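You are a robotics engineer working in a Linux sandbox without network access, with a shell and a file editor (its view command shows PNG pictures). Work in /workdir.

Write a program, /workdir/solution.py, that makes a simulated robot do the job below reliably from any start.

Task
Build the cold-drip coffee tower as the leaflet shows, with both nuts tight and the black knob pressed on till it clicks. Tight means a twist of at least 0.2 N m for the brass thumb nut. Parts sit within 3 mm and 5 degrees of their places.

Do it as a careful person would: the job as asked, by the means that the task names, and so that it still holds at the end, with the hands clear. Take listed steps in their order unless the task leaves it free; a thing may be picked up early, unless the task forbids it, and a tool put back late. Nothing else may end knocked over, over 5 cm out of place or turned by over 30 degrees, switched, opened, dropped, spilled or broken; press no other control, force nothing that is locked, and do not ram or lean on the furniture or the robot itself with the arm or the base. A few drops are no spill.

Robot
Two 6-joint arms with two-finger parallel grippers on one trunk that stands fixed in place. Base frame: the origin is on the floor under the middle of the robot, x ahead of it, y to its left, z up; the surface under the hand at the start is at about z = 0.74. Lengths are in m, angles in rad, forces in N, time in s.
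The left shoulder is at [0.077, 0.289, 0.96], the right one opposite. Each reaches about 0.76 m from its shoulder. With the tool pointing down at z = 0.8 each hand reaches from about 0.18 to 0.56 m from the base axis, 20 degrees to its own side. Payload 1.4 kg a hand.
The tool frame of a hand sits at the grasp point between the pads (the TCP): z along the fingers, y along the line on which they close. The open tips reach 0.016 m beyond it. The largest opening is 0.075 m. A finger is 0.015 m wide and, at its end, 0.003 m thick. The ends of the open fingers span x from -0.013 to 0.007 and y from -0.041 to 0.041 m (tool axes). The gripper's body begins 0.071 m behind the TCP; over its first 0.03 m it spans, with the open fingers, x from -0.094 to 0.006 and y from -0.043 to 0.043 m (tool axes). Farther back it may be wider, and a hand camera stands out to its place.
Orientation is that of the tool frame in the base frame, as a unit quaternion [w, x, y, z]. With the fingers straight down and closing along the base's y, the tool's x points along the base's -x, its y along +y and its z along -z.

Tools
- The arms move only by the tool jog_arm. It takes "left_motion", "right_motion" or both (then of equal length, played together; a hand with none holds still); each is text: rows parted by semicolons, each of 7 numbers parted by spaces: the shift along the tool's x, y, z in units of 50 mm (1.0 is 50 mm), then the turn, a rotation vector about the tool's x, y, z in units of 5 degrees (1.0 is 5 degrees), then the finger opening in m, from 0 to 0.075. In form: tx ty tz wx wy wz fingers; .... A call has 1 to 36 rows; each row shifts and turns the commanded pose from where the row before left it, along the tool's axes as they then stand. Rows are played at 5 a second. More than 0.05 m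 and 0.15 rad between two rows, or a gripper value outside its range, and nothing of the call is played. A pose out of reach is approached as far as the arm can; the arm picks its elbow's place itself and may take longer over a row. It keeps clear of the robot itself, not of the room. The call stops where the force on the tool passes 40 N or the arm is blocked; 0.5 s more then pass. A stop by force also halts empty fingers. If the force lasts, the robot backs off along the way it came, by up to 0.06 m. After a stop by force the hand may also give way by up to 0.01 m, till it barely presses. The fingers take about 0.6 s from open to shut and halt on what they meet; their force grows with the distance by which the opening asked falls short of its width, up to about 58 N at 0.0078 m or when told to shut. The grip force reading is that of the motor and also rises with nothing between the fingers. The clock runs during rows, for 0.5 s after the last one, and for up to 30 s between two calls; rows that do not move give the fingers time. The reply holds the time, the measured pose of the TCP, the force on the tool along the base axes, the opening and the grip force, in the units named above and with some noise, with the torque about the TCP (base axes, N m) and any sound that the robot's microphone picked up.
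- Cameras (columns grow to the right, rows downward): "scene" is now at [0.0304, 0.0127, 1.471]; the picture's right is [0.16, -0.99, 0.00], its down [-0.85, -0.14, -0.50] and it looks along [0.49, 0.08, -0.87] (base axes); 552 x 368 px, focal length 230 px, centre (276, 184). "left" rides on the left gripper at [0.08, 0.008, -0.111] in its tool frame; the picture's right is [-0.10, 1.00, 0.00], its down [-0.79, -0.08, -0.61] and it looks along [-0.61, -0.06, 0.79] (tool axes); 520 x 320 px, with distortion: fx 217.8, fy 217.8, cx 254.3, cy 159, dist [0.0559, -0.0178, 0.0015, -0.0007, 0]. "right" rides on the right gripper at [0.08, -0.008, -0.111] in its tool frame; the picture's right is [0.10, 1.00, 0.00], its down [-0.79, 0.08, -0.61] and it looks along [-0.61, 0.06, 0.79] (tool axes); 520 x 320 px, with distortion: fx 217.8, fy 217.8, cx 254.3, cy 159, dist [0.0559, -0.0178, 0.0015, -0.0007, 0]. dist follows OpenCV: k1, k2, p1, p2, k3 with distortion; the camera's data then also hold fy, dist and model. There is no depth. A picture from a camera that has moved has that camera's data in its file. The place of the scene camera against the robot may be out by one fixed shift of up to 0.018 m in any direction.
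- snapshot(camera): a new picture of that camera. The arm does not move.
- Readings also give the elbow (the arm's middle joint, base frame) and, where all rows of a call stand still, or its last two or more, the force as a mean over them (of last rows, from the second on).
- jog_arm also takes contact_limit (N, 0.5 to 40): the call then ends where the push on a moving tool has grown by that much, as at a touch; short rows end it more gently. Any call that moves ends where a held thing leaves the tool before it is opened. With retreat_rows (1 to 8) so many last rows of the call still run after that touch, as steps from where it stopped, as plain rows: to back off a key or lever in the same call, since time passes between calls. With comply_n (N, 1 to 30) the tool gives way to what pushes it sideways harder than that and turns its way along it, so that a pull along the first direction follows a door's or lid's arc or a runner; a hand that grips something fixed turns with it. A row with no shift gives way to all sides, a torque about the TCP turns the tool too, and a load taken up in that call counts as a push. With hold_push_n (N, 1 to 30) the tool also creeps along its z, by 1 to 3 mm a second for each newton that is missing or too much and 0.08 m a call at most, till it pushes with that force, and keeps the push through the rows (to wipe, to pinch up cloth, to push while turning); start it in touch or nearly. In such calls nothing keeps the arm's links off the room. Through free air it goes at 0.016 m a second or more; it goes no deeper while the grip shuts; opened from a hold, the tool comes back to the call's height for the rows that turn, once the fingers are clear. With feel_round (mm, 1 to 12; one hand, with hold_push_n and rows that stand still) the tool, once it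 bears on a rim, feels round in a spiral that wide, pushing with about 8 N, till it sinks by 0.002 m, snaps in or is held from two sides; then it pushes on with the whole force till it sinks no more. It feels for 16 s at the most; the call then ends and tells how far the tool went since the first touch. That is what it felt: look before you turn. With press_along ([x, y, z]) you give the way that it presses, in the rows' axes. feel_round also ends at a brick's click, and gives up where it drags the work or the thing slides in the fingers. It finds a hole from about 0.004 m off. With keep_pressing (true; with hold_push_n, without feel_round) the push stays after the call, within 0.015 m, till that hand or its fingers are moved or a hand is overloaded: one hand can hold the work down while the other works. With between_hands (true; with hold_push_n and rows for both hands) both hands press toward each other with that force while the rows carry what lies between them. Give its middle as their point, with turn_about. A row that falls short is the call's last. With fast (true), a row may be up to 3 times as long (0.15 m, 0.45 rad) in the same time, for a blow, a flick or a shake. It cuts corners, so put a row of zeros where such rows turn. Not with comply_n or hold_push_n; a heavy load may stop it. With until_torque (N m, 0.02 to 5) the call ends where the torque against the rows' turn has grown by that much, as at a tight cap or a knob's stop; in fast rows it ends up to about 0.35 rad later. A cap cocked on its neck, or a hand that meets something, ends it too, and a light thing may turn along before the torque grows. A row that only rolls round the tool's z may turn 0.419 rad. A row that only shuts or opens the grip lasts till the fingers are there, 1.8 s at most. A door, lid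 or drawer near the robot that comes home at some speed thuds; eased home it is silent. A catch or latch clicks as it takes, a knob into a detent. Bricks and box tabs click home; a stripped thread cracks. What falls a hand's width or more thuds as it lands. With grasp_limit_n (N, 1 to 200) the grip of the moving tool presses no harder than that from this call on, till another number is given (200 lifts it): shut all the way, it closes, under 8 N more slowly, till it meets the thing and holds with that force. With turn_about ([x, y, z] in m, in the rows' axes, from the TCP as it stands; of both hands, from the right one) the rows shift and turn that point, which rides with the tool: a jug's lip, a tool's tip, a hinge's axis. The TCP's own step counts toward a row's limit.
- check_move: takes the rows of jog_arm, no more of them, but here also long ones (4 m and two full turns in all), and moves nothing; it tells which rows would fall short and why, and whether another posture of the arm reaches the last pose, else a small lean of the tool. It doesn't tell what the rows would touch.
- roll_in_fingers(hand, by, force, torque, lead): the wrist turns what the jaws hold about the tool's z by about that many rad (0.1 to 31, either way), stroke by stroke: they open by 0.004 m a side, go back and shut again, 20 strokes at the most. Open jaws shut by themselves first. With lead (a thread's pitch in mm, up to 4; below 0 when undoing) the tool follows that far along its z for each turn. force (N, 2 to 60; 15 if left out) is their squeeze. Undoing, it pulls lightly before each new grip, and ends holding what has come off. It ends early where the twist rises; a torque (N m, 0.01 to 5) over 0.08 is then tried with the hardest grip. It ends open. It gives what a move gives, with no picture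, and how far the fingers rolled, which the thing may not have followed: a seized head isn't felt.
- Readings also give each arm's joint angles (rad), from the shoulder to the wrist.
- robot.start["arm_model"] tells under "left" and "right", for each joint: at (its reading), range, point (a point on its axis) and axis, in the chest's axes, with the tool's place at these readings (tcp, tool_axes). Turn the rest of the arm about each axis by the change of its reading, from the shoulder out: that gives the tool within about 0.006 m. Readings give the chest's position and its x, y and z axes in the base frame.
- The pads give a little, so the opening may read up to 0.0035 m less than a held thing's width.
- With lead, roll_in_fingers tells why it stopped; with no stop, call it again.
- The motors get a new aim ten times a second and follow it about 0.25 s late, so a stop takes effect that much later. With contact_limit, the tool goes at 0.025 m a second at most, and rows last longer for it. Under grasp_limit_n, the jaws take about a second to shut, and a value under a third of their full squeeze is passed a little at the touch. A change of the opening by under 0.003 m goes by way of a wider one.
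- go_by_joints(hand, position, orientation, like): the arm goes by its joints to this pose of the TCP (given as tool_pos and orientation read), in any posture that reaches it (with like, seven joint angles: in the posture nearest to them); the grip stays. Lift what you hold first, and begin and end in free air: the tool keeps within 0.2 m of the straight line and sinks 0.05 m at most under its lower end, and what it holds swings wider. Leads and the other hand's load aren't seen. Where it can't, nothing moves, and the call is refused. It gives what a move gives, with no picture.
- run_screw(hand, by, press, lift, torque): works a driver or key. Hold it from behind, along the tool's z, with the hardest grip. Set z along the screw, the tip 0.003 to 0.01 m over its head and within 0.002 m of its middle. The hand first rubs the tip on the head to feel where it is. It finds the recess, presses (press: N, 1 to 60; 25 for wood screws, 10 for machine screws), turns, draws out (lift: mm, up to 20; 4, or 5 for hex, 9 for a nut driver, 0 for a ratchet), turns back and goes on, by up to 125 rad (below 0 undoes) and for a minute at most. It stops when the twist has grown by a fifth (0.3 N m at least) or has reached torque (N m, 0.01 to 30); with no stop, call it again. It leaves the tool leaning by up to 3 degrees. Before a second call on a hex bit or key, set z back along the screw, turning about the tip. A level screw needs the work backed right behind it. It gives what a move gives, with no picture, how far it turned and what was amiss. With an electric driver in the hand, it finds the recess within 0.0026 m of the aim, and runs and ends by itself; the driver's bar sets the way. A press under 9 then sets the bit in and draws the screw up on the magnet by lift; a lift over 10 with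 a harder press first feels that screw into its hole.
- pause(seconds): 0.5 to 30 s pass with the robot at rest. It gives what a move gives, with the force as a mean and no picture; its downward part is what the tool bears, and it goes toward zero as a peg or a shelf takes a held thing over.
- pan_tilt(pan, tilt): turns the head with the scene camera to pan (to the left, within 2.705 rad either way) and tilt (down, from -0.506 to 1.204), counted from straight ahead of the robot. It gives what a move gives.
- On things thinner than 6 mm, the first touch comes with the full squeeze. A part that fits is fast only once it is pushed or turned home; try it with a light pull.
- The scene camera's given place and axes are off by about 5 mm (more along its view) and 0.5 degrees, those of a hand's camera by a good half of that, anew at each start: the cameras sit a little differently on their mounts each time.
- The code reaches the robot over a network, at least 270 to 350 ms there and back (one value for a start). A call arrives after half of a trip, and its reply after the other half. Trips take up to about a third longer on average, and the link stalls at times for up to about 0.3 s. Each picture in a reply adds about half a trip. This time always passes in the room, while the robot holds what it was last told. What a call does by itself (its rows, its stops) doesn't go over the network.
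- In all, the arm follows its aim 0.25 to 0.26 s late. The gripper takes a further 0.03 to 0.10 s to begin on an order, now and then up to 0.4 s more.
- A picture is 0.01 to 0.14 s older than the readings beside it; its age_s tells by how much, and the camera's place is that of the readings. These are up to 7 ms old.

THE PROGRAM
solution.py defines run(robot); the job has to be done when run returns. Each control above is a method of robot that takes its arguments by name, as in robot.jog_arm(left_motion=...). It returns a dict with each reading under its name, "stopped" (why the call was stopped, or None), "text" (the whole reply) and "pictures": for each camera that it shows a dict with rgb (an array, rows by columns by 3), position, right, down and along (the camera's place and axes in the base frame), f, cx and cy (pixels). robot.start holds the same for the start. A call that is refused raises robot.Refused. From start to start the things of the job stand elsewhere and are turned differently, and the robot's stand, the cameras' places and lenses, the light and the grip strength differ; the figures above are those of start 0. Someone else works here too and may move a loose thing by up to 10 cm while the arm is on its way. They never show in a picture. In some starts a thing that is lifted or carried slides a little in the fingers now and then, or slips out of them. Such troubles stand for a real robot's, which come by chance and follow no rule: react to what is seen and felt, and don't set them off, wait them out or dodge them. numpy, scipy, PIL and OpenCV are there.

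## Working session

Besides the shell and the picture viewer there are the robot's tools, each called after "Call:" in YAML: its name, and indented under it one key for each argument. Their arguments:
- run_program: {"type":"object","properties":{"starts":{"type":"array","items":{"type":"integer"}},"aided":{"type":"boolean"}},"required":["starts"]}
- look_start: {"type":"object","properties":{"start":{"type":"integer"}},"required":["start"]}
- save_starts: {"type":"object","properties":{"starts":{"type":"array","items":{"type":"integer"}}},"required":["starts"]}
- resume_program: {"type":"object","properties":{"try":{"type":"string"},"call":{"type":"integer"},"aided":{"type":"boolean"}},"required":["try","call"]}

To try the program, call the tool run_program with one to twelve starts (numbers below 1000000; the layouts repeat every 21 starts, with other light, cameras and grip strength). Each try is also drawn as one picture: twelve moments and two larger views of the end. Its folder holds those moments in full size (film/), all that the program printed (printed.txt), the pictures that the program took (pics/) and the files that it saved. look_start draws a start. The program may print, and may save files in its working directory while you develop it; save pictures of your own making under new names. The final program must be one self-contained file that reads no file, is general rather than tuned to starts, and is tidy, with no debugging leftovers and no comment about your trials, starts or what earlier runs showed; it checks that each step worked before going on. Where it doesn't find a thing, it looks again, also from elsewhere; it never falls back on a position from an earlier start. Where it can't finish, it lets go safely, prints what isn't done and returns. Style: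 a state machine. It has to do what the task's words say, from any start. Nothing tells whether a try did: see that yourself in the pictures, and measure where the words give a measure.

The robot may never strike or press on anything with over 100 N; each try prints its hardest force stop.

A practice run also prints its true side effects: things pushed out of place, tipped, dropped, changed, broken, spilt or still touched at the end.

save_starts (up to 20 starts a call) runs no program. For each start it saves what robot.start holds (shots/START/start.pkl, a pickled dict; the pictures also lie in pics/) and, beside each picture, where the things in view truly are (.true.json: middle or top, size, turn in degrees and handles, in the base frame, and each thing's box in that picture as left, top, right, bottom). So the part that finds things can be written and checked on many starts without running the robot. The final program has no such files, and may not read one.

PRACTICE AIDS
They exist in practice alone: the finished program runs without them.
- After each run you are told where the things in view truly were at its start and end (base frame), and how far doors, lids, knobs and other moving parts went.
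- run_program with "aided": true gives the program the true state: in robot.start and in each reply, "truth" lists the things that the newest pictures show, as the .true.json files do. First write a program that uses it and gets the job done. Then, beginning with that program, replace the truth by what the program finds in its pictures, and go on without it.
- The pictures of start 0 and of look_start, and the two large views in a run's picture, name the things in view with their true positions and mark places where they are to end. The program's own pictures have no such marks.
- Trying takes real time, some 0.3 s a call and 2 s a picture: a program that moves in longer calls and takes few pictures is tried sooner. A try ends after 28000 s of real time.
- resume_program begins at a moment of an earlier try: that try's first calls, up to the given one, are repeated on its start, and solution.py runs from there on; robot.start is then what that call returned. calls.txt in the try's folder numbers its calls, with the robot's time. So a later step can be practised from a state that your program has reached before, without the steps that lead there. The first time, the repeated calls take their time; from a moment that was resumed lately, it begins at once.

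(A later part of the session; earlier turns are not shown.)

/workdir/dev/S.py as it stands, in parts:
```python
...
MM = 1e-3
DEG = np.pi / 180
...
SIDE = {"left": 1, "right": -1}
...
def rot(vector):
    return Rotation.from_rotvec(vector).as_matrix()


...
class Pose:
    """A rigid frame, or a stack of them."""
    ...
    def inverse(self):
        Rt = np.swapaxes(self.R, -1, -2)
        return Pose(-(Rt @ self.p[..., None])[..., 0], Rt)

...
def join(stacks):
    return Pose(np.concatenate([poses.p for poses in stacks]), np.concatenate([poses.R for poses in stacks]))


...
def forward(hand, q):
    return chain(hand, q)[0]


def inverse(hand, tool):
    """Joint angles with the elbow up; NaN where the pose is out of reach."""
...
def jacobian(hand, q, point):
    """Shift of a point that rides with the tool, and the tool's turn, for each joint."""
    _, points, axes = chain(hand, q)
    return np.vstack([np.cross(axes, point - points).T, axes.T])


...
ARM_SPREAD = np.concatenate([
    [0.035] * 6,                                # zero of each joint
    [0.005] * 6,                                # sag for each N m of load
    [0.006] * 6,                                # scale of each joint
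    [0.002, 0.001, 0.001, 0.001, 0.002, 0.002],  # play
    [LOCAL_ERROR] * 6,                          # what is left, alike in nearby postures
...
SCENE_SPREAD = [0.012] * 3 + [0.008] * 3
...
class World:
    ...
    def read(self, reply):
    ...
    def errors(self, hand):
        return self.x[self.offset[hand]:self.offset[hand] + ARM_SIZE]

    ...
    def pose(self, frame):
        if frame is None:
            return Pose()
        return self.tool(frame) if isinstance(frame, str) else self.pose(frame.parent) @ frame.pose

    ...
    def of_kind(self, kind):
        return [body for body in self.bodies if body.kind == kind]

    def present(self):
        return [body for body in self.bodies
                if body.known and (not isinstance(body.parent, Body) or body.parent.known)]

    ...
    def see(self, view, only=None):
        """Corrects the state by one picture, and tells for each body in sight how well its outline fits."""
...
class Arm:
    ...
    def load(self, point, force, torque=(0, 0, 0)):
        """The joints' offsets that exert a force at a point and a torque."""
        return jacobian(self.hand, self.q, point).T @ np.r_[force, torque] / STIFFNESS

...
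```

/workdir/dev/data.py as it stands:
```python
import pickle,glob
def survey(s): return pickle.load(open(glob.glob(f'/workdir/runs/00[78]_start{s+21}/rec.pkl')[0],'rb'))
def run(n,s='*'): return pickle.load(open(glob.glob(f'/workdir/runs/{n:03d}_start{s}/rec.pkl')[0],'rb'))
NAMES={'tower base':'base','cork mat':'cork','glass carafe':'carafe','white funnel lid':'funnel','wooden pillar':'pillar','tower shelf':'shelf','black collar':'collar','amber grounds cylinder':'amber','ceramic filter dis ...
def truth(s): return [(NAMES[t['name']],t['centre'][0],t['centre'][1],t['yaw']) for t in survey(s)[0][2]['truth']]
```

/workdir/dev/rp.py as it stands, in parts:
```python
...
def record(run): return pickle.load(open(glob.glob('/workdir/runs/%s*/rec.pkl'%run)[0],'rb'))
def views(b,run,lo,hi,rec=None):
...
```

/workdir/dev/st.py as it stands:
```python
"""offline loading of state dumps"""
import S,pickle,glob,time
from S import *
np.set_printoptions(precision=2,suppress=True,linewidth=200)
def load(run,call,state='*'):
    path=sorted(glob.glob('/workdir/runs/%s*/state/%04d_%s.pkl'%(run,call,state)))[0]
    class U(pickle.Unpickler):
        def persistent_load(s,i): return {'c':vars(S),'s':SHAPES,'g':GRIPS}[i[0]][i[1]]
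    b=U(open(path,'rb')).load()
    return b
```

View /workdir/runs/029_start45/film.png

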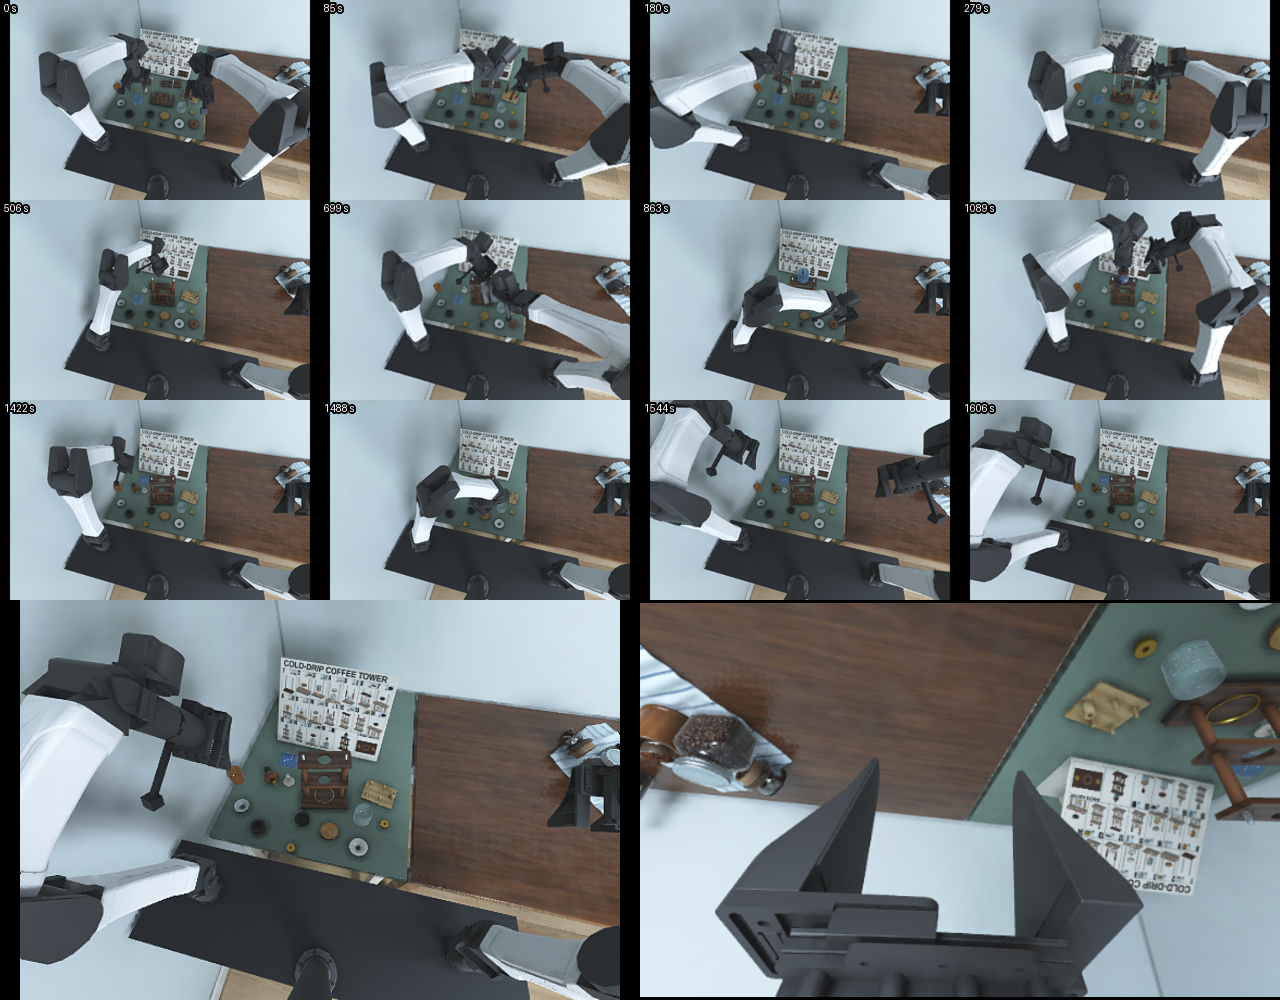

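```bash
cd /workdir; cd runs/029_start42; for d in see state; do ls $d | awk -F_ '$1+0>100' | sed "s|^|$d/|" | xargs rm; done; cd ../..; grep -h "REPLY" runs/029_start4[345]/log.txt | cut -c1-220 | head -20; awk '/PLAN upper shelf/{f=1} f' runs/029_start43/log.txt | grep -v "grasp miss" | cut -c1-170 | head -100
```

```text
377 883 REPLY ['heard: snap']
606 1258 REPLY ['heard: thud, thud, thud']
442 974 REPLY ['heard: snap']
695 1384 REPLY ['heard: thud, thud']
181 432 PLAN upper shelf right 30 0.17 0.32 66 56 0
189 453 amiss shelf 0.29
189 453 MOVED shelf [-3.1 -0.9 -0. ] 0.73
189 453 approach 0.73
189 453 PLAN upper shelf right 30 0.17 0.32 66 60 0
196 465 approach 0.71
200 477 width 29.80 0.0
201 480 suit 0.20 1 59.91
206 495 carry 0.79 [-0.5 -0.1 41.7] [ 5.4 -0.  20.1] 1.24
206 495 suit 0.20 1 59.91
209 498 align 0.65 [ 1.4  1.5 32.7] 0.50 [ 0.  12.4  0.   9.1 -0.7 -3.3] [0.2 0.2 0.2]
210 502 align 0.65 [ 1.1  0.  32.1] 0.34 [ 0.  12.5  0.   3.9 -4.3 -0.8] [0.3 0.3 0.3]
211 503 align 0.65 [-0.6 -1.3 31.7] 0.36 [ 0.  13.   0.  -4.2 -2.3 -1.1] [0.3 0.3 0.4]
212 505 align 0.65 [-0.6 -0.6 32.1] 0.29 [ 0.  13.3  0.  -2.1  0.  -1.3] [0.3 0.3 0.4]
213 507 enter [-0.3 -0.5 -3.7] [-1.4 -0.8 -0.9]
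214 509 press [ -0.9  -1.1 -12.6] [3.1 2.3 1.4]
215 511 lower [-0.5  0.8  5.9] [1.9 2.5 0.8]
216 512 lower2 [ 0.2 -1.  -0.2] [-0.5  0.2  2.8]
217 516 release 4.00 4.30
220 518 CHECK upper shelf 0.82 [ 0.1 -0.5 -0. ] 0.46 0.79
220 518 PLAN nut 2 left 15 0.12 2.91 -66 -28 78
228 543 approach 0.78
234 555 width 23.50 15.9
235 558 suit 1.12 1 -28.34
240 572 amiss rack 0.50
240 572 find rack 0.15 0.12 0.11 [ 478.3 -191.1  740. ] 0.00
240 572 carry 0.68 [ 1.   1.9 30.4] [ 3.9 -0.1 21.5] 0.99
240 572 suit 1.16 1 -28.34
243 576 amiss rack 0.50
243 576 find rack None None
243 576 align 0.72 [ 0.   0.5 24. ] 0.36 [ 0.  23.2  0.   1.1 -2.2  0. ] [0.3 0.3 0.3]
244 580 enter [ 0.5  0.6 -5.2] [-1.3  0.5 -0.7]
245 582 press [-0.4  0.5 -7.6] [ 2.5 -1.1  3. ]
248 584 amiss rack 0.49
248 584 find rack 0.14 0.13 0.10 [392.9 -80.8 740. ] 0.00
248 584 thread [-0.5 -0.1  7.9] 78.00
252 591 LOOK 0 0.70 [-0.   0.3  8.4] [370.5  75.7] 79.65
253 601 stroke True 7.00 -77.53 24.90
255 616 stroke True 3.00 -77.06 23.90
257 631 stroke True 3.00 -77.26 25.50
260 638 LOOK 3 0.77 [-0.1  0.5  6.9] [370.3  75.8] 79.68
261 648 stroke True 3.00 -77.08 24.30
263 663 stroke True 5.00 -77.31 25.50
265 678 stroke True 5.00 -77.35 24.70
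268 685 LOOK 6 0.79 [-0.   0.6  5.5] [370.2  75.9] 79.64
269 694 stroke True 5.00 -77.30 23.70
271 710 stroke True 6.00 -76.92 25.30
273 724 stroke True 4.00 -77.36 24.40
276 731 LOOK 9 0.77 [-0.1  0.7  4. ] [370.4  75.9] 79.67
277 741 stroke True 4.00 -77.36 25.00
279 756 stroke True 7.00 -77.71 24.70
281 771 stroke True 4.00 -77.60 23.60
284 778 LOOK 12 0.73 [-0.1  0.7  2.3] [370.6  76.1] 79.54
285 788 stroke True 6.00 -77.08 25.40
288 794 LOOK 13 0.73 [-0.1  0.7  1.9] [370.4  75.9] 79.48
289 804 stroke True 4.00 -77.03 24.20
292 811 LOOK 14 0.72 [-0.   0.7  1.4] [370.3  75.9] 79.59
293 821 stroke True 8.00 -77.08 25.50
296 828 LOOK 15 0.77 [0.2 0.8 1.1] [370.4  75.9] 79.67
297 832 stroke False -6.00 75.61 24.60
302 838 LOOK 16 0.70 [-0.   0.6  1. ] [370.4  75.8] 79.61
304 843 TW 27.64 [-10.   1.  24.] [-0.1 -0.7  1.9] [ 3.  -0.4  2.6] 23.80
305 844 TW 26.58 [-6.  1. 20.] [0.4 0.8 1.9] [ 3.  -0.6  2.6] 23.80
306 845 TW 25.59 [-9. -1. 21.] [-0.3  0.2  1.7] [ 3.  -0.5  2.6] 23.80
307 846 TW 24.77 [-13.   3.  26.] [0.3 0.3 2.3] [ 3.  -0.7  2.6] 23.80
308 848 TW 24.06 [-11.   5.  26.] [-0.8  0.3  2.8] [ 3.  -0.7  2.6] 23.80
309 849 TW 23.30 [-5.  3. 28.] [0.1 0.1 1.8] [ 3.  -0.8  2.6] 23.80
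310 850 TW 22.71 [-5.  3. 23.] [-0.3  0.5  1.8] [ 3.  -0.7  2.6] 23.80
311 851 TW 22.06 [-7.  7. 24.] [-0.2  0.7  2.7] [ 3.  -0.8  2.6] 23.80
312 852 TW 21.47 [-5.  3. 26.] [0.4 0.6 2.1] [ 3.  -0.8  2.6] 23.80
315 854 LOOK 16 0.85 [-0.1  0.6  1.1] [370.2  75.8] 79.61
316 857 release 42.00 41.60
319 859 CHECK nut 2 0.78 [0.5 0.2 1. ] 0.46 0.77
324 869 FINAL
324 869 END real 819 cpu 85
```

Call:
save_starts:
  starts: [42,43,44,45]

```text
shots/42: start.pkl, pics/000_scene.true.json, pics/000_right.true.json, pics/000_left.true.json
shots/43: start.pkl, pics/000_scene.true.json, pics/000_right.true.json, pics/000_left.true.json
shots/44: start.pkl, pics/000_scene.true.json, pics/000_right.true.json, pics/000_left.true.json
shots/45: start.pkl, pics/000_scene.true.json, pics/000_right.true.json, pics/000_left.true.json
```

```bash
cd /workdir; cat dev/rp.py; awk '/PLAN lower shelf/{f=1} /PLAN upper pillar 1/{f=0} f' runs/029_start44/log.txt | grep -v "grasp miss" | cut -c1-170 | head -50; echo; awk '/PLAN upper shelf/{f=1} /PLAN upper collar/{f=0} f' runs/029_start45/log.txt | grep -v "grasp miss" | cut -c1-170 | head -70
```

```text
"""offline replay of pictures on a dumped state"""
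from st import *
import cv2
def record(run): return pickle.load(open(glob.glob('/workdir/runs/%s*/rec.pkl'%run)[0],'rb'))
def views(b,run,lo,hi,rec=None):
    rec=rec or record(run);start=pickle.load(open('/workdir/shots/%s/start.pkl'%run.split('start')[1],'rb'));w=b.world
    for n in range(lo+1,hi+1):
        name,kw,rep=rec[n-1]
        if name!='snapshot': w.read(rep);continue
        cam=kw['camera'];f=glob.glob('/workdir/runs/%s*/see/%04d_%s.pkl'%(run,n,cam))
        if not f: continue
        pic=dict(start['pictures'][cam]);pic['rgb']=cv2.imdecode(pickle.load(open(f[0],'rb'))[1],1)
        if cam!='scene':
            g=forward(cam,w.arms[cam].q)@w.arms[cam].mount;pic.update(position=g.p,right=g.R[:,0],down=g.R[:,1],along=g.R[:,2])
        v=w.view(cam,pic);v.number=n;yield v
def tile(w,v,res,centre,half=35,size=400):
    c=v.project(centre);s=size/2/half;sg=1 if v.camera=='scene' else -1
    M=np.array([[sg*s,0,size/2-sg*s*c[0]],[0,sg*s,size/2-sg*s*c[1]]]);im=cv2.warpAffine(v.rgb[:,:,::-1].copy(),M,(size,size),flags=cv2.INTER_CUBIC)
    for body,sg_ in res.items():
        for x,y in v.project(w.pose(body).outward(sg_.X))@M[:,:2].T+M[:,2]: cv2.circle(im,(int(round(x)),int(round(y))),1,(0,0,255),-1)
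    cv2.putText(im,'%d %s'%(v.number,v.camera),(4,16),0,.55,(0,255,255),2);return im
def sheet(ims,cols=4):
    while len(ims)%cols: ims.append(ims[0]*0)
    cv2.imwrite('/workdir/tmp/a.png',np.vstack([np.hstack(ims[i:i+cols]) for i in range(0,len(ims),cols)]))
72 177 PLAN lower shelf left 25 0.16 0.41 18 -7 0
80 201 approach 0.77
82 210 width 30.90 0.0
83 213 suit 0.52 1 -6.99
87 225 carry 0.79 [ -0.   -0.1 140.4] [ 3.8  0.2 21.4] 0.20
87 225 suit 0.51 1 -6.99
90 229 align 0.70 [ -0.5  -0.1 130.2] 0.15 [ 0.  11.1  0.  -1.2  1.5 -3.2] [0.2 0.2 0.2]
91 232 enter [-0.  -0.2 -1.3] [-0.6  0.6  1.2]
92 234 press [  0.6   1.3 -11.5] [ 2.8 -1.6  0.9]
93 239 lower [ 0.1 -1.2  0.9] [0.4 0.7 1.2]
94 241 lower2 [1.4 0.5 0.9] [ 1.4 -1.9  1.1]
97 246 release 4.00 2.90
100 248 CHECK lower shelf 0.72 [ 0.2 -0.4 -0.3] 2.29 0.71
100 248 SETBACK check the lower shelf does not sit right
106 255 revisit 0.72 [ 0.4  0.1 -0.3] 1.80
108 255 CHECK lower shelf 0.71 [ 0.1 -0.4 -0.2] 1.71 0.68

202 459 PLAN upper shelf right 40 0.26 0.61 60 58 0
210 479 amiss base 0.43
210 479 MOVED base [-0.4 -0.9  0. ] 0.63
210 479 approach 0.80
210 479 PLAN upper shelf right 40 0.26 0.61 60 59 0
215 486 amiss shelf 0.15
215 486 find shelf 0.63 0.31 0.31 [552.5 137.2 740. ] 0.00
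215 486 MOVED shelf [-39.   82.3   0.2] 0.81
215 486 approach 0.81
215 486 PLAN upper shelf left 25 0.26 0.43 -60 -62 0
225 510 amiss rack 0.46
225 510 find rack 0.27 0.27 0.24 [578.1 -85.4 740. ] 0.00
225 510 approach 0.68
227 519 width 30.20 0.0
228 522 suit 0.31 1 -61.85
233 535 carry 0.81 [ 0.4 -1.2 42. ] [ 4.8 -0.3 19.2] 0.98
233 535 suit 0.34 1 -61.85
236 539 align 0.65 [ 1.  -0.2 31.4] 0.17 [ 0.  12.4  0.   4.2 -0.7  3.2] [0.2 0.2 0.2]
237 542 align 0.65 [ 0.2  0.3 31.1] 0.18 [ 0.  12.3  0.   0.5 -1.1  3.3] [0.3 0.2 0.3]
238 544 enter [ 0.3  0.6 -2.5] [-0.2  0.5 -0.5]
239 546 press [ -1.3  -0.3 -11. ] [ 3.6 -1.2  0.7]
240 548 lower [ 0.3 -0.  12.3] [ 2.  -1.   2.9]
241 550 lower2 [-0.1 -0.1 10.2] [-2.8  0.8  3.4]
242 554 lower2 [0.4 0.7 9.8] [-2.5  0.3  4.8]
243 559 lower2 [0.2 0.6 9.7] [-3.9  1.4  5.5]
248 565 release 4.00 5.70
251 567 CHECK upper shelf 0.47 [-1.3 -2.7  1.3] 0.63 0.61
251 567 SETBACK check the upper shelf does not sit right
257 574 revisit 0.47 [ 3.7 -1.4  0.9] 0.72
263 590 width 23.30 0.0
263 590 SETBACK revisit the fingers did not close on the shelf
272 600 revisit 0.73 [ 1.7 -0.5  0.1] 1.25
274 600 CHECK upper shelf 0.73 [-0.6 -1.7  0.1] 1.33 0.69
```

```bash
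cd /workdir/dev; cat > t31.py <<'EOF'
import pickle,numpy as np
rec=pickle.load(open('../runs/029_start43/rec.pkl','rb'))
for n,(name,kw,r) in enumerate(rec,1):
    if n<240: continue
    T=[t for t in r.get('truth',[]) if 'nut' in t['name']]
    if T: print(n,name,kw.get('camera'),[(t['centre'],t['yaw']) for t in T])
    elif name=='snapshot': print(n,kw['camera'],len(r['truth']),[t['name'][-6:] for t in r['truth']][-3:])
print(rec[296][2]['text'],rec[296][1]);print(rec[305][2]['text'])
EOF
python3 t31.py | cut -c1-1500 | tail -70
```

```text
247 right 16 ['r disc', 'p dish', ' flask']
248 left 16 ['r disc', 'p dish', ' flask']
251 right 16 ['r disc', 'p dish', ' flask']
252 left 16 ['r disc', 'p dish', ' flask']
259 right 16 ['r disc', 'p dish', ' flask']
260 left 16 ['r disc', 'p dish', ' flask']
267 right 16 ['r disc', 'p dish', ' flask']
268 left 16 ['r disc', 'p dish', ' flask']
275 right 16 ['r disc', 'p dish', ' flask']
276 left 16 ['r disc', 'p dish', ' flask']
283 right 16 ['r disc', 'p dish', ' flask']
284 left 16 ['r disc', 'p dish', ' flask']
287 right 16 ['r disc', 'p dish', ' flask']
288 left 16 ['r disc', 'p dish', ' flask']
291 right 16 ['r disc', 'p dish', ' flask']
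292 left 16 ['r disc', 'p dish', ' flask']
295 right 16 ['r disc', 'p dish', ' flask']
296 left 16 ['r disc', 'p dish', ' flask']
301 right 16 ['r disc', 'p dish', ' flask']
302 left 16 ['r disc', 'p dish', ' flask']
314 right 16 ['r disc', 'p dish', ' flask']
315 left 16 ['r disc', 'p dish', ' flask']
318 right 16 ['r disc', 'p dish', ' flask']
319 left 16 ['r disc', 'p dish', ' flask']
322 scene 16 ['r disc', 'p dish', ' flask']
323 left 16 ['r disc', 'p dish', ' flask']
324 right 16 ['r disc', 'p dish', ' flask']
time: 832.4
left_tool_pos: [0.3751, 0.1222, 0.9812]
left_orientation: [0.114, -0.399, 0.909, 0.039]
left_wrist_force: [-0.2, 0.3, 0.5]
left_torque: [0.0, -0.01, -0.06]
left_opening: 0.0246
left_grasp_force: 10.2
left_joint angles: [0.503, 0.314, 0.0, 1.435, 1.314, 1.799, 1.321]
left_elbow: [0.1506, 0.2525, 1.2125]
right_tool_pos: [0.2684, 0.0165, 1.0097]
right_orientation: [0.418, -0.344, 0.816, 0.204]
right_wrist_force: [-0.1, 0.4, 0.4]
right_torque: [-0.01, 0.04, -0.04]
right_opening: 0.0745
right_grasp_force: 0.1
right_joint angles: [1.037, -0.239, 0.0, 2.185, 0.237, 1.721, 0.161]
right_elbow: [0.0356, -0.3377, 1.2159]
left joints allow a turn about the tool's z of: [3.491, -0.698]
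chest position: [-0.0001, 0.0002, 0.96]
chest axes: [[1.0, 0.0, 0.0], [0.0, 1.0, 0.0], [0.0, 0.0, 1.0]]
head pan, tilt: [0.38, 1.201]
stopped in row 4 (left hand): the torque grew by the amount asked; the commanded pose is now the measured one {'left_motion': '-0.004753 0.013829 -0.004278 -0.004803 -0.009521 0.022625 0.048000;0.000000 0.000000 0.000000 0.000000 0.000000 0.000000 0.000000;0.039424 -0.024100 -0.103439 0.472590 -0.101407 0.697123 0.000000;0.037872 -0.020774 -0.011825 0.251033 0.136247 0.747592 0.000000;0.000443 0.002702 -0.001386 0.228365 -0.001354 0.855475 0.000000;0.000773 0.002718 -0.001397 0.229117 -0.001234 0.858665 0.000000;0.001110 0.002685 -0.001396 0.229986 -0.001088 0.862217 0.000000;0.001445 0.002596 -0.001381 0.230967 -0.000921 0.866077 0.000000;0.001769 0.002454 -0.001352 0.232046 -0.000736 0.870174 0.000000;-0.104353 0.096622 0.022371 0.171719 -0.014699 0.657627 0.000000;0.000707 0.003685 -0.000888 0.233381 -0.000562 0.875113 0.000000;0.000950 0.003672 -0.000822 0.234509 -0.000374 0.879004 0.000000;0.001185 0.003618 -0.000752 0.235657 -0.000195 0.882790 0.000000;0.001406 0.003524 -0.000678 0.236821 -0.000035 0.886466 0.000000;0.001614 0.003397 -0.000601 0.237871 0.000102 0.889566 0.000000;0.001788 0.003231 -0.000520 0.238803 0.000198 0.892072 0.000000;0.001928 0.003036 -0.000437 0.239612 0.000249 0.894009 0.000000;0.002028 0.002819 -0.000352 0.240271 0.000247 0.895313 0.000000;0.002085 0.002586 -0.000266 0.240757 0.000188 0.895937 0.000000;0.002097 0.002346 -0.000180 0.241041 0.000070 0.895825 0.000000;0.144875 -0.002509 -0.028523 0.262691 0.340638 0.877477 0.000000;0.005872 0.00
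time: 845.2
left_tool_pos: [0.378, 0.1228, 0.9833]
left_orientation: [0.136, 0.023, 0.99, -0.016]
left_wrist_force: [-0.3, 0.2, 1.7]
left_torque: [-0.09, -0.01, 0.21]
left_opening: 0.0238
left_grasp_force: 42.9
left_joint angles: [0.501, 0.264, 0.0, 1.499, 1.121, 1.667, 0.44]
left_elbow: [0.138, 0.2552, 1.2166]
right_tool_pos: [0.2684, 0.0164, 1.0096]
right_orientation: [0.418, -0.344, 0.816, 0.204]
right_wrist_force: [0.6, 0.1, 1.3]
right_torque: [-0.01, -0.01, 0.0]
right_opening: 0.0745
right_grasp_force: 0.0
right_joint angles: [1.037, -0.239, 0.0, 2.185, 0.237, 1.721, 0.161]
right_elbow: [0.0356, -0.3377, 1.2159]
left joints allow a turn about the tool's z of: [2.618, -1.571]
chest position: [-0.0001, 0.0002, 0.96]
chest axes: [[1.0, 0.0, 0.0], [0.0, 1.0, 0.0], [0.0, 0.0, 1.0]]
head pan, tilt: [0.38, 1.201]
```

```bash
cd /workdir/dev; cat show.py | head -40; cat st.py; python3 show.py 029_start42 5-28 >/dev/null
```

```text
"""show.py RUN [k] n1 n2 ... : overlays of the pictures taken at those calls"""
import sys,glob,pickle,cv2,numpy as np
d=sorted(glob.glob('/workdir/runs/%s*'%sys.argv[1]))[-1];args=sys.argv[2:];raw='raw' in args;crop=[a[2:] for a in args if a.startswith('c=')];args=[a for a in args if a[0].isdigit()]
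F=sorted(glob.glob(d+'/see/*.pkl'));num=lambda f:int(f.split('/')[-1][:4]);fs=[]
for a in args:
    lo,hi=(a.split('-')*2)[:2] if '-' not in a else a.split('-');fs+=[f for f in F if int(lo)<=num(f)<=int(hi)]
ims=[]
for f in fs:
    cam,png,dots=pickle.load(open(f,'rb'));im=cv2.imdecode(png,1)[:,:,::-1];H,W=im.shape[:2];sg=1 if cam=='scene' else -1
    if crop:
        P=[p for (k,_),(p,fit) in dots.items() if k==crop[0]]
        if not P: continue
        p=max(P,key=len);c=(p.min(0)+p.max(0))/2;h=max(np.ptp(p,axis=0).max()/2*1.25+8,30);size=(400,400);s=200/h
    else: k=1.5 if len(fs)<=4 else 1;size=(int(520*k),int(320*k));s=k;c=np.array([W,H])/2-.5
    M=np.array([[sg*s,0,size[0]/2-sg*s*c[0]],[0,sg*s,size[1]/2-sg*s*c[1]]])
    im=cv2.warpAffine(im,M,size,flags=cv2.INTER_CUBIC);im=(255*(im/255.)**.75).astype(np.uint8)
    if not raw:
        for (k,_),(p,fit) in dots.items():
            for x,y in p@M[:,:2].T+M[:,2]: cv2.circle(im,(int(round(x)),int(round(y))),1 if s>2.5 else 0,(0,0,255) if fit>=.4 else (255,0,255),-1)
    cv2.putText(im,'%d %s'%(num(f),cam),(4,16),0,.55,(0,255,255),2);ims.append(im)
cols=min(len(ims),4 if crop else 2 if len(fs)<=4 else 3)
while len(ims)%cols: ims.append(ims[0]*0)
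cv2.imwrite('/workdir/tmp/a.png',np.vstack([np.hstack(ims[i:i+cols]) for i in range(0,len(ims),cols)]))
"""offline loading of state dumps"""
import S,pickle,glob,time
from S import *
np.set_printoptions(precision=2,suppress=True,linewidth=200)
def load(run,call,state='*'):
    path=sorted(glob.glob('/workdir/runs/%s*/state/%04d_%s.pkl'%(run,call,state)))[0]
    class U(pickle.Unpickler):
        def persistent_load(s,i): return {'c':vars(S),'s':SHAPES,'g':GRIPS}[i[0]][i[1]]
    b=U(open(path,'rb')).load()
    return b
```

View /workdir/tmp/a.png

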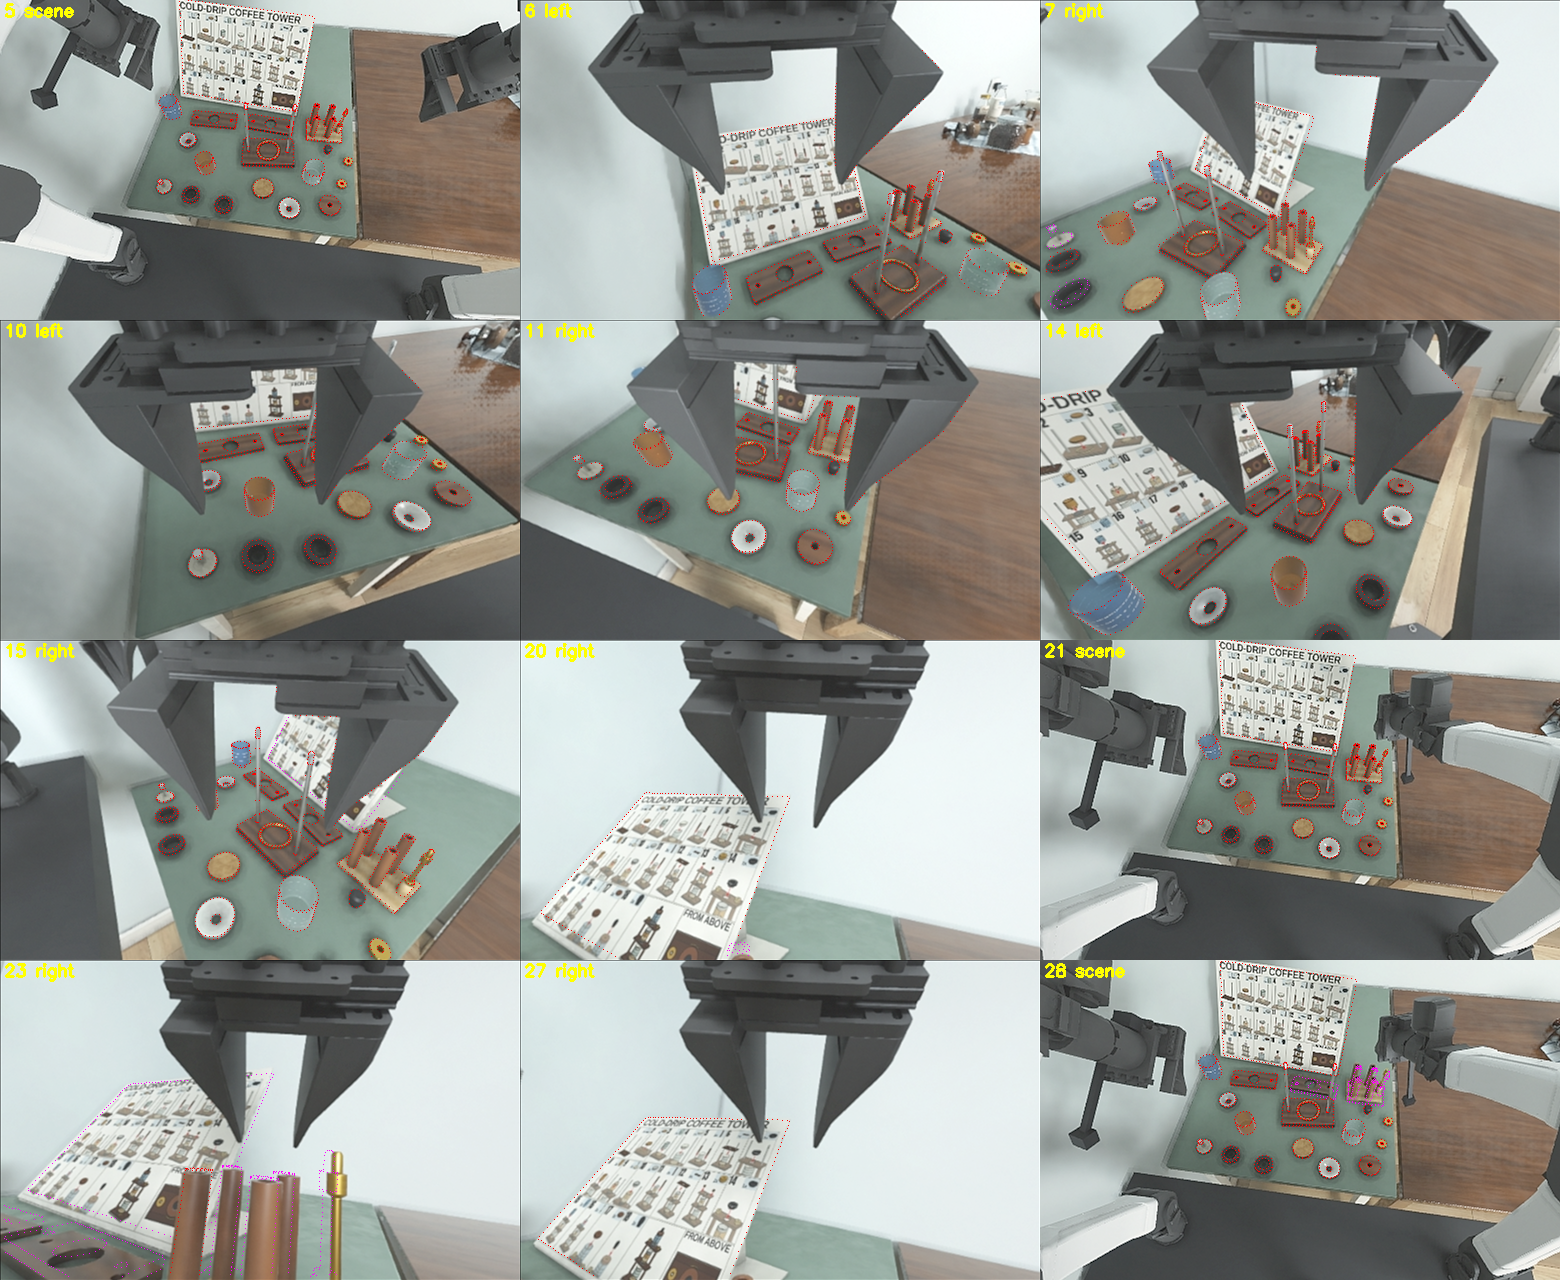

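```bash
cd /workdir/dev; cat > t32.py <<'EOF'
from rp import *
import data
b=load('029_start42',15,'choose');w=b.world
for c,s in ((15,'choose'),(23,'choose'),(28,'choose'),(88,'choose')):
    b=load('029_start42',c,s);w=b.world;print(c)
    for h in SIDE: print(' ',h,(w.errors(h)/ARM_SPREAD)[[*range(24),*range(30,42)]].round(1))
    print('  scene',w.x[-6:]/SCENE_SPREAD)
    T=data.truth(0)
    for body in w.present():
        m=[t for t in T if t[0]==body.kind]
        if m:
            p=w.pose(body).p;d=min((p[:2]-t[1:3] for t in m),key=norm);print('  ',body.kind,(d/MM).round(1),end='')
    print()
EOF
python3 t32.py; python3 - <<'EOF'
import pickle,glob
for f in sorted(glob.glob('/workdir/runs/029_start42/see/*'))[:14]:
    cam,_,d=pickle.load(open(f,'rb'));print(f[-14:],' '.join('%s:%.2f'%(k[0][:4],v[1]) for k,v in d.items()))
EOF
```

```text
15
  left [ 0.1  0.6 -0.5 -0.4 -0.6 -1.4  0.   0.  -0.8 -0.2  0.   0.  -0.2 -0.1  0.3  0.  -0.   0.3  0.2  0.2  0.3  0.1 -0.1  0.2  0.5  0.2 -0.6  0.3  0.  -0.  -0.7 -1.6  0.7  0.1 -0.6  0. ]
  right [-0.4 -0.2 -0.2  0.7 -0.2 -0.6  0.   0.4  0.3 -1.  -0.1  0.  -0.2  0.1  0.3 -1.   0.4  0.2 -0.5  0.  -0.1  0.4  0.2  0.6  3.5 -0.  -0.6  0.7 -1.6 -0.   0.4  0.1  1.5  0.1 -0.4 -1.3]
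  scene [ 0.01  0.22 -0.83  0.26  0.1  -1.08]
   base [15.9 -2.3]   shelf [18.  -2.7]   shelf [19.  -1.9]   flask [18.9 -0.4]   amber [16.5 -1.6]   cork [15.9 -2.8]   funnel [15.7 -2.7]   dish [17.5 -1.3]   filter [16.7 -0.4]   collar [16.1 -2. ]   collar [16.1 -1.6]   carafe [16.5 -3.8]   pillar [18.1 -4.3]   pillar [18.2 -4.5]   pillar [18.2 -4. ]   pillar [18.2 -4.3]
23
  left [ 0.   0.6 -0.5 -0.4 -0.6 -1.3  0.  -0.  -0.8 -0.1  0.   0.  -0.2 -0.1  0.3  0.  -0.   0.2  0.3  0.2  0.3  0.1 -0.1  0.2  0.4 -0.1 -0.6  0.3  0.  -0.  -0.7 -1.6  0.7  0.  -0.6  0. ]
  right [-0.6 -0.5 -0.   0.3 -0.1 -0.9  0.   0.6  1.1 -1.2 -0.2 -0.  -0.2 -0.1  0.8 -1.4  0.8  0.6 -0.1  0.2  0.3  0.6  1.   0.8  3.5  0.8  0.4  1.5 -1.7 -0.   0.4  0.1  1.5  0.1 -0.3 -1.3]
  scene [-0.01  0.1  -0.87  0.28  0.01 -0.87]
   base [16.1 -2.9]   shelf [  8.  -17.3]   shelf [18.8 -2.4]   flask [18.3 -0.9]   amber [16.3 -2.4]   cork [16.  -3.6]   funnel [16.  -3.6]   dish [17.1 -2. ]   filter [16.4 -1.4]   collar [16.1 -2.9]   collar [15.9 -2.5]   carafe [16.9 -4.5]   pillar [  9.8 -10.4]   pillar [  8.6 -10.6]   pillar [ 10.  -11.5]   pillar [  8.7 -11.8]
28
  left [ 0.   0.6 -0.5 -0.4 -0.6 -1.4  0.  -0.  -0.8 -0.1  0.   0.  -0.2 -0.1  0.3  0.  -0.   0.2  0.3  0.2  0.3  0.1 -0.1  0.2  0.5 -0.  -0.6  0.3  0.  -0.  -0.7 -1.6  0.7  0.1 -0.6  0. ]
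  right [-0.6 -0.5  0.1  0.3 -0.1 -0.8  0.   0.6  0.8 -1.  -0.2 -0.  -0.1 -0.1  0.4 -1.5  0.7  0.9 -0.3  0.6  0.3  0.5  0.9  0.2  3.5  0.6  0.3  1.3 -1.7 -0.   0.4  0.1  1.5  0.1 -0.3 -1.3]
  scene [-0.04  0.11 -0.89  0.32 -0.05 -0.91]
   base [16.1 -2.8]   shelf [17.9 -3.1]   shelf [18.9 -2.2]   flask [18.4 -0.7]   amber [16.4 -2.2]   cork [15.9 -3.4]   funnel [15.9 -3.3]   dish [17.2 -1.8]   filter [16.5 -1.1]   collar [16.1 -2.6]   collar [16.  -2.2]   carafe [16.8 -4.3]   pillar [18.4 -5. ]   pillar [18.7 -5.2]   pillar [18.7 -4.6]   pillar [18.9 -4.9]
88
  left [ 0.1  0.8 -0.6 -0.4 -0.6 -1.4  0.  -0.1 -0.8  0.   0.  -0.  -0.2 -0.1  0.2 -0.  -0.   0.2  0.3  0.1  0.3  0.1  0.   0.3  0.5  0.2 -0.6  0.2 -0.2 -0.  -0.7 -1.6  0.7  0.1 -0.6  0. ]
  right [-0.6 -0.2 -0.1  0.6 -0.2 -0.8  0.   0.3  0.7 -0.9 -0.2 -0.   0.  -0.3  0.3 -2.   0.7  0.6 -0.7  0.4  0.4  0.7  0.2  0.2  3.4  0.6 -0.1  1.  -1.8 -0.   0.4  0.1  1.5  0.1 -0.4 -1.3]
  scene [-0.17  0.15 -1.02  0.43 -0.4  -1.21]
   base [16.4 -2.9]   shelf [ 11.  -10.7]   shelf [19.9 -2.5]   flask [19.6 -1. ]   amber [17.1 -2. ]   cork [16.2 -3.1]   funnel [15.9 -2.8]   dish [18.1 -1.9]   filter [17.5 -0.9]   collar [16.7 -2.2]   collar [17.  -1.8]   carafe [16.6 -4.1]   pillar [18.6 -5.3]   pillar [18.7 -5.5]   pillar [18.9 -5.2]   pillar [19.  -5.6]
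0005_scene.pkl leaf:0.79 base:0.66 rack:0.73 shel:0.86 shel:0.86 flas:0.71 ambe:0.72 cork:0.86 lid:0.90 funn:0.95 dish:0.90 filt:0.81 coll:0.77 coll:0.72 nut:0.84 nut:0.86 knob:0.95 cara:0.77 pill:0.70 pill:0.68 pill:0.76 pill:0.71 need:0.58
/0006_left.pkl leaf:0.67 base:0.58 rack:0.57 shel:0.85 shel:0.81 flas:0.74 nut:0.69 nut:0.69 knob:0.97 cara:0.58 pill:0.53 pill:0.69 pill:0.46 pill:0.61 need:0.41 fing:0.95
0007_right.pkl leaf:0.49 base:0.53 rack:0.65 shel:0.88 shel:0.77 flas:0.57 ambe:0.52 cork:0.48 dish:0.64 filt:0.36 coll:0.31 coll:0.40 nut:0.89 knob:0.98 cara:0.73 pill:0.74 pill:0.73 pill:0.74 pill:0.82 need:0.58 fing:0.97
/0010_left.pkl leaf:0.57 base:0.60 shel:0.70 shel:0.93 ambe:0.81 cork:0.77 lid:0.74 funn:0.81 dish:0.69 filt:0.80 coll:0.77 coll:0.56 nut:0.78 nut:0.71 cara:0.67 fing:0.78
0011_right.pkl leaf:0.45 base:0.62 rack:0.60 shel:0.80 ambe:0.63 cork:0.76 lid:0.72 funn:0.85 dish:0.71 filt:0.75 coll:0.91 coll:0.82 nut:0.76 knob:0.92 cara:0.75 pill:0.66 pill:0.77 pill:0.69 pill:0.75 fing:0.95
/0014_left.pkl leaf:0.46 base:0.65 rack:0.60 shel:0.86 shel:0.85 flas:0.75 ambe:0.80 cork:0.78 lid:0.75 funn:0.77 dish:0.79 coll:0.76 coll:0.85 nut:0.57 knob:0.97 cara:0.63 pill:0.60 pill:0.60 pill:0.52 pill:0.59 need:0.45 fing:0.92
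0015_right.pkl leaf:0.38 base:0.62 rack:0.65 shel:0.83 shel:0.78 flas:0.62 ambe:0.53 cork:0.81 funn:0.82 dish:0.68 filt:0.71 coll:0.78 coll:0.68 nut:0.92 knob:0.92 cara:0.74 pill:0.70 pill:0.85 pill:0.84 pill:0.86 need:0.60 fing:0.84
0020_right.pkl leaf:0.65 pill:0.18
0021_scene.pkl leaf:0.76 base:0.70 rack:0.75 shel:0.87 shel:0.85 flas:0.70 ambe:0.70 cork:0.86 lid:0.86 funn:0.95 dish:0.90 filt:0.83 coll:0.74 coll:0.70 nut:0.85 nut:0.86 knob:0.99 cara:0.81 pill:0.75 pill:0.69 pill:0.81 pill:0.79 need:0.65
0023_right.pkl leaf:0.29 rack:0.15 shel:0.25 shel:0.39 pill:0.54 pill:0.16 pill:0.07 pill:0.20 need:0.25
0027_right.pkl leaf:0.77
0028_scene.pkl leaf:0.63 base:0.70 rack:0.36 shel:0.31 shel:0.84 flas:0.69 ambe:0.77 cork:0.86 lid:0.86 funn:0.95 dish:0.90 filt:0.84 coll:0.73 coll:0.72 nut:0.85 nut:0.86 knob:0.99 cara:0.80 pill:0.33 pill:0.24 pill:0.35 pill:0.31 need:0.16
0032_right.pkl leaf:0.80 pill:0.17
0033_scene.pkl leaf:0.66 base:0.69 rack:0.74 shel:0.89 shel:0.85 flas:0.70 ambe:0.73 cork:0.86 lid:0.86 funn:0.95 dish:0.90 filt:0.84 coll:0.74 coll:0.71 nut:0.85 nut:0.86 knob:0.99 cara:0.81 pill:0.73 pill:0.70 pill:0.80 pill:0.80 need:0.59
```

```bash
cd /workdir/dev; grep -n "trust" ../src/*.py | cut -c1-170; cat > t33.py <<'EOF'
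from rp import *
rec=record('029_start43');b=load('029_start43',297,'tighten');h='left';w=b.world
np.set_printoptions(precision=3)
print(b.arms[h].friction.x.T)
cmd=forward(h,b.arms[h].command);q0=w.arms[h].q
for n in range(298,317):
    name,kw,r=rec[n-1]
    if name=='snapshot':continue
    if name=='go_by_joints': cmd=Pose(np.array(kw['position']),Rotation.from_quat(np.roll(kw['orientation'],-1)).as_matrix())
    else:
        for row in kw[h+'_motion'].split(';'):
            x=np.array(row.split(),float);cmd=cmd@Pose(x[:3]*.05,rot(x[3:6]*5*DEG))
    w.read(r);q=w.arms[h].q;c=inverse(h,cmd);tau=jacobian(h,q,forward(h,q).p).T@np.r_[r[h+'_wrist_force'],r[h+'_torque']]
    print(n,'dq',((q-q0)*1000).round(),'lead',((c-q)*1000).round(),'tau',tau.round(2));q0=q
EOF
python3 t33.py; cat > t34.py <<'EOF'
from rp import *
import sys
run='029_start42';rec=record(run)[:100]
for mode in ('asis','noleaf'):
    b=load(run,15,'choose');w=b.world
    if mode=='noleaf': w.of_kind('leaflet')[0].known=False
    for v in views(b,run,15,24,rec):
        res=w.see(v);print(mode,v.number,v.camera,' '.join('%s:%.2f'%(k.kind[:4],s.fit) for k,s in res.items()) if v.camera!='scene' else '')
    print((w.errors('right')/ARM_SPREAD).round(1))
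EOF
python3 t34.py
```

```text
../src/b_shapes.py:17:    Mark 1 is a crease that shows, 0 shows in outline only, -1 is not used for fitting. The more trust,
../src/b_shapes.py:21:    def __init__(self, rows, at=(0, 0), solid=True, trust=1.0):
../src/b_shapes.py:22:        rows, self.trust = np.array(rows, float), trust
../src/b_shapes.py:33:        e, step = eye - self.at, step / self.trust
../src/c_parts.py:13:    return [Turned([(0, 18, -1), (4, 18, 0), (4, THREAD_END, 0), (0, THREAD_END, -1)], (x, 0), trust=0.2),
../src/c_parts.py:15:                   trust=2)]
[[-0.     0.007 -0.021  0.001  0.001  0.002]
 [ 0.009  0.02   0.016  0.015  0.013  0.013]]
298 dq [ 1.  2. -7.  1.  2. 11.] lead [ -1.   6. -15.   0.  -1.  -8.] tau [-0.28  0.31  0.73  0.49  0.16 -0.1 ]
299 dq [-1. -1.  0. -1. -1. -2.] lead [ 1.  1. -0.  1.  1.  2.] tau [-0.08  0.07  0.13  0.06  0.05  0.01]
300 dq [  -2.  -50.   68. -193. -131. -833.] lead [-1. -2. -1. -1.  5. -1.] tau [ 0.02 -0.1  -0.33 -0.24 -0.02  0.  ]
303 dq [-1. -0.  1.  6. 12. -1.] lead [ 1. -0. -8. -7. -8.  1.] tau [-0.56  0.    0.14  0.13  0.22 -0.04]
304 dq [  2.   1.   0.  -2.  -5. -21.] lead [  3.  14.   1.  -8. -16. -31.] tau [ 0.   -0.69 -0.62 -0.14 -0.14  0.29]
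305 dq [ -0.   0.  -0.  -2.  -6. -18.] lead [  4.  14.   1.  -8. -15. -34.] tau [-0.53 -0.67 -0.53 -0.06  0.14  0.18]
306 dq [  0.  -0.   1.  -2.  -3. -17.] lead [  4.  15.   0.  -8. -18. -35.] tau [-0.22 -0.65 -0.44 -0.   -0.02  0.22]
307 dq [ -0.   0.  -1.  -1.  -4. -14.] lead [  4.  14.   2.  -9. -18. -38.] tau [-0.41 -0.82 -0.7  -0.12  0.    0.27]
308 dq [ -0.  -0.   0.  -1.  -3. -12.] lead [  4.  15.   1.  -9. -19. -40.] tau [-0.21 -0.99 -0.58  0.13 -0.08  0.27]
309 dq [ -0.  -0.   0.  -1.  -4. -13.] lead [  5.  15.   1.  -8. -18. -39.] tau [-0.33 -0.62 -0.5  -0.05  0.03  0.28]
310 dq [  0.   0.  -0.  -0.  -1. -10.] lead [  4.  14.   1. -10. -20. -42.] tau [-0.34 -0.63 -0.38  0.08  0.05  0.22]
311 dq [ -0.  -0.   0.  -1.  -4. -11.] lead [  5.  15.   1.  -9. -18. -41.] tau [-0.43 -0.91 -0.6   0.09  0.05  0.23]
312 dq [  0.   0.  -0.  -0.  -2. -10.] lead [  4.  14.   1.  -9. -20. -42.] tau [-0.52 -0.72 -0.59 -0.06  0.13  0.24]
313 dq [-2. -0. -1.  1.  2. -2.] lead [ 1.  2. -8. -1.  2.  2.] tau [-0.19  0.   -0.18 -0.17  0.06 -0.  ]
316 dq [-1. -0.  0.  0.  0. -0.] lead [ 1. -1. -7. -1.  4. -1.] tau [-0.24  0.22  0.43  0.22  0.13 -0.  ]Traceback (most recent call last):
  File "/workdir/dev/t34.py", line 3, in <module>
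    run='029_start42';rec=record(run)[:100]
                          ~~~~~~^^^^^
  File "/workdir/dev/rp.py", line 4, in record
    def record(run): return pickle.load(open(glob.glob('/workdir/runs/%s*/rec.pkl'%run)[0],'rb'))
                                             ~~~~~~~~~~~~~~~~~~~~~~~~~~~~~~~~~~~~~~~~~~^^^
IndexError: list index out of range
```

```bash
cd /workdir/dev; cat > t35.py <<'EOF'
import pickle,glob,cv2,numpy as np
ims=[]
for n in (251,267,283,287,291,295,314,318):
    cam,png,dots=pickle.load(open(glob.glob('../runs/029_start43/see/%04d*'%n)[0],'rb'));im=cv2.imdecode(png,1)[:,:,::-1]
    p=max((p for (k,_),(p,f) in dots.items() if k=='nut'),key=lambda p:np.ptp(p,axis=0).max());c=(p.min(0)+p.max(0))/2
    if n==251:c0=c
    s=400/50;M=np.array([[-s,0,200+s*c0[0]],[0,-s,200+s*c0[1]]]);im=cv2.warpAffine(im,M,(400,400),flags=cv2.INTER_CUBIC)
    im=(255*(im/255.)**.7).astype(np.uint8);cv2.putText(im,str(n),(4,16),0,.55,(0,255,255),2);ims.append(im)
cv2.imwrite('../tmp/a.png',np.vstack([np.hstack(ims[:4]),np.hstack(ims[4:])]))
EOF
python3 t35.py
```

```text
(no output)
```

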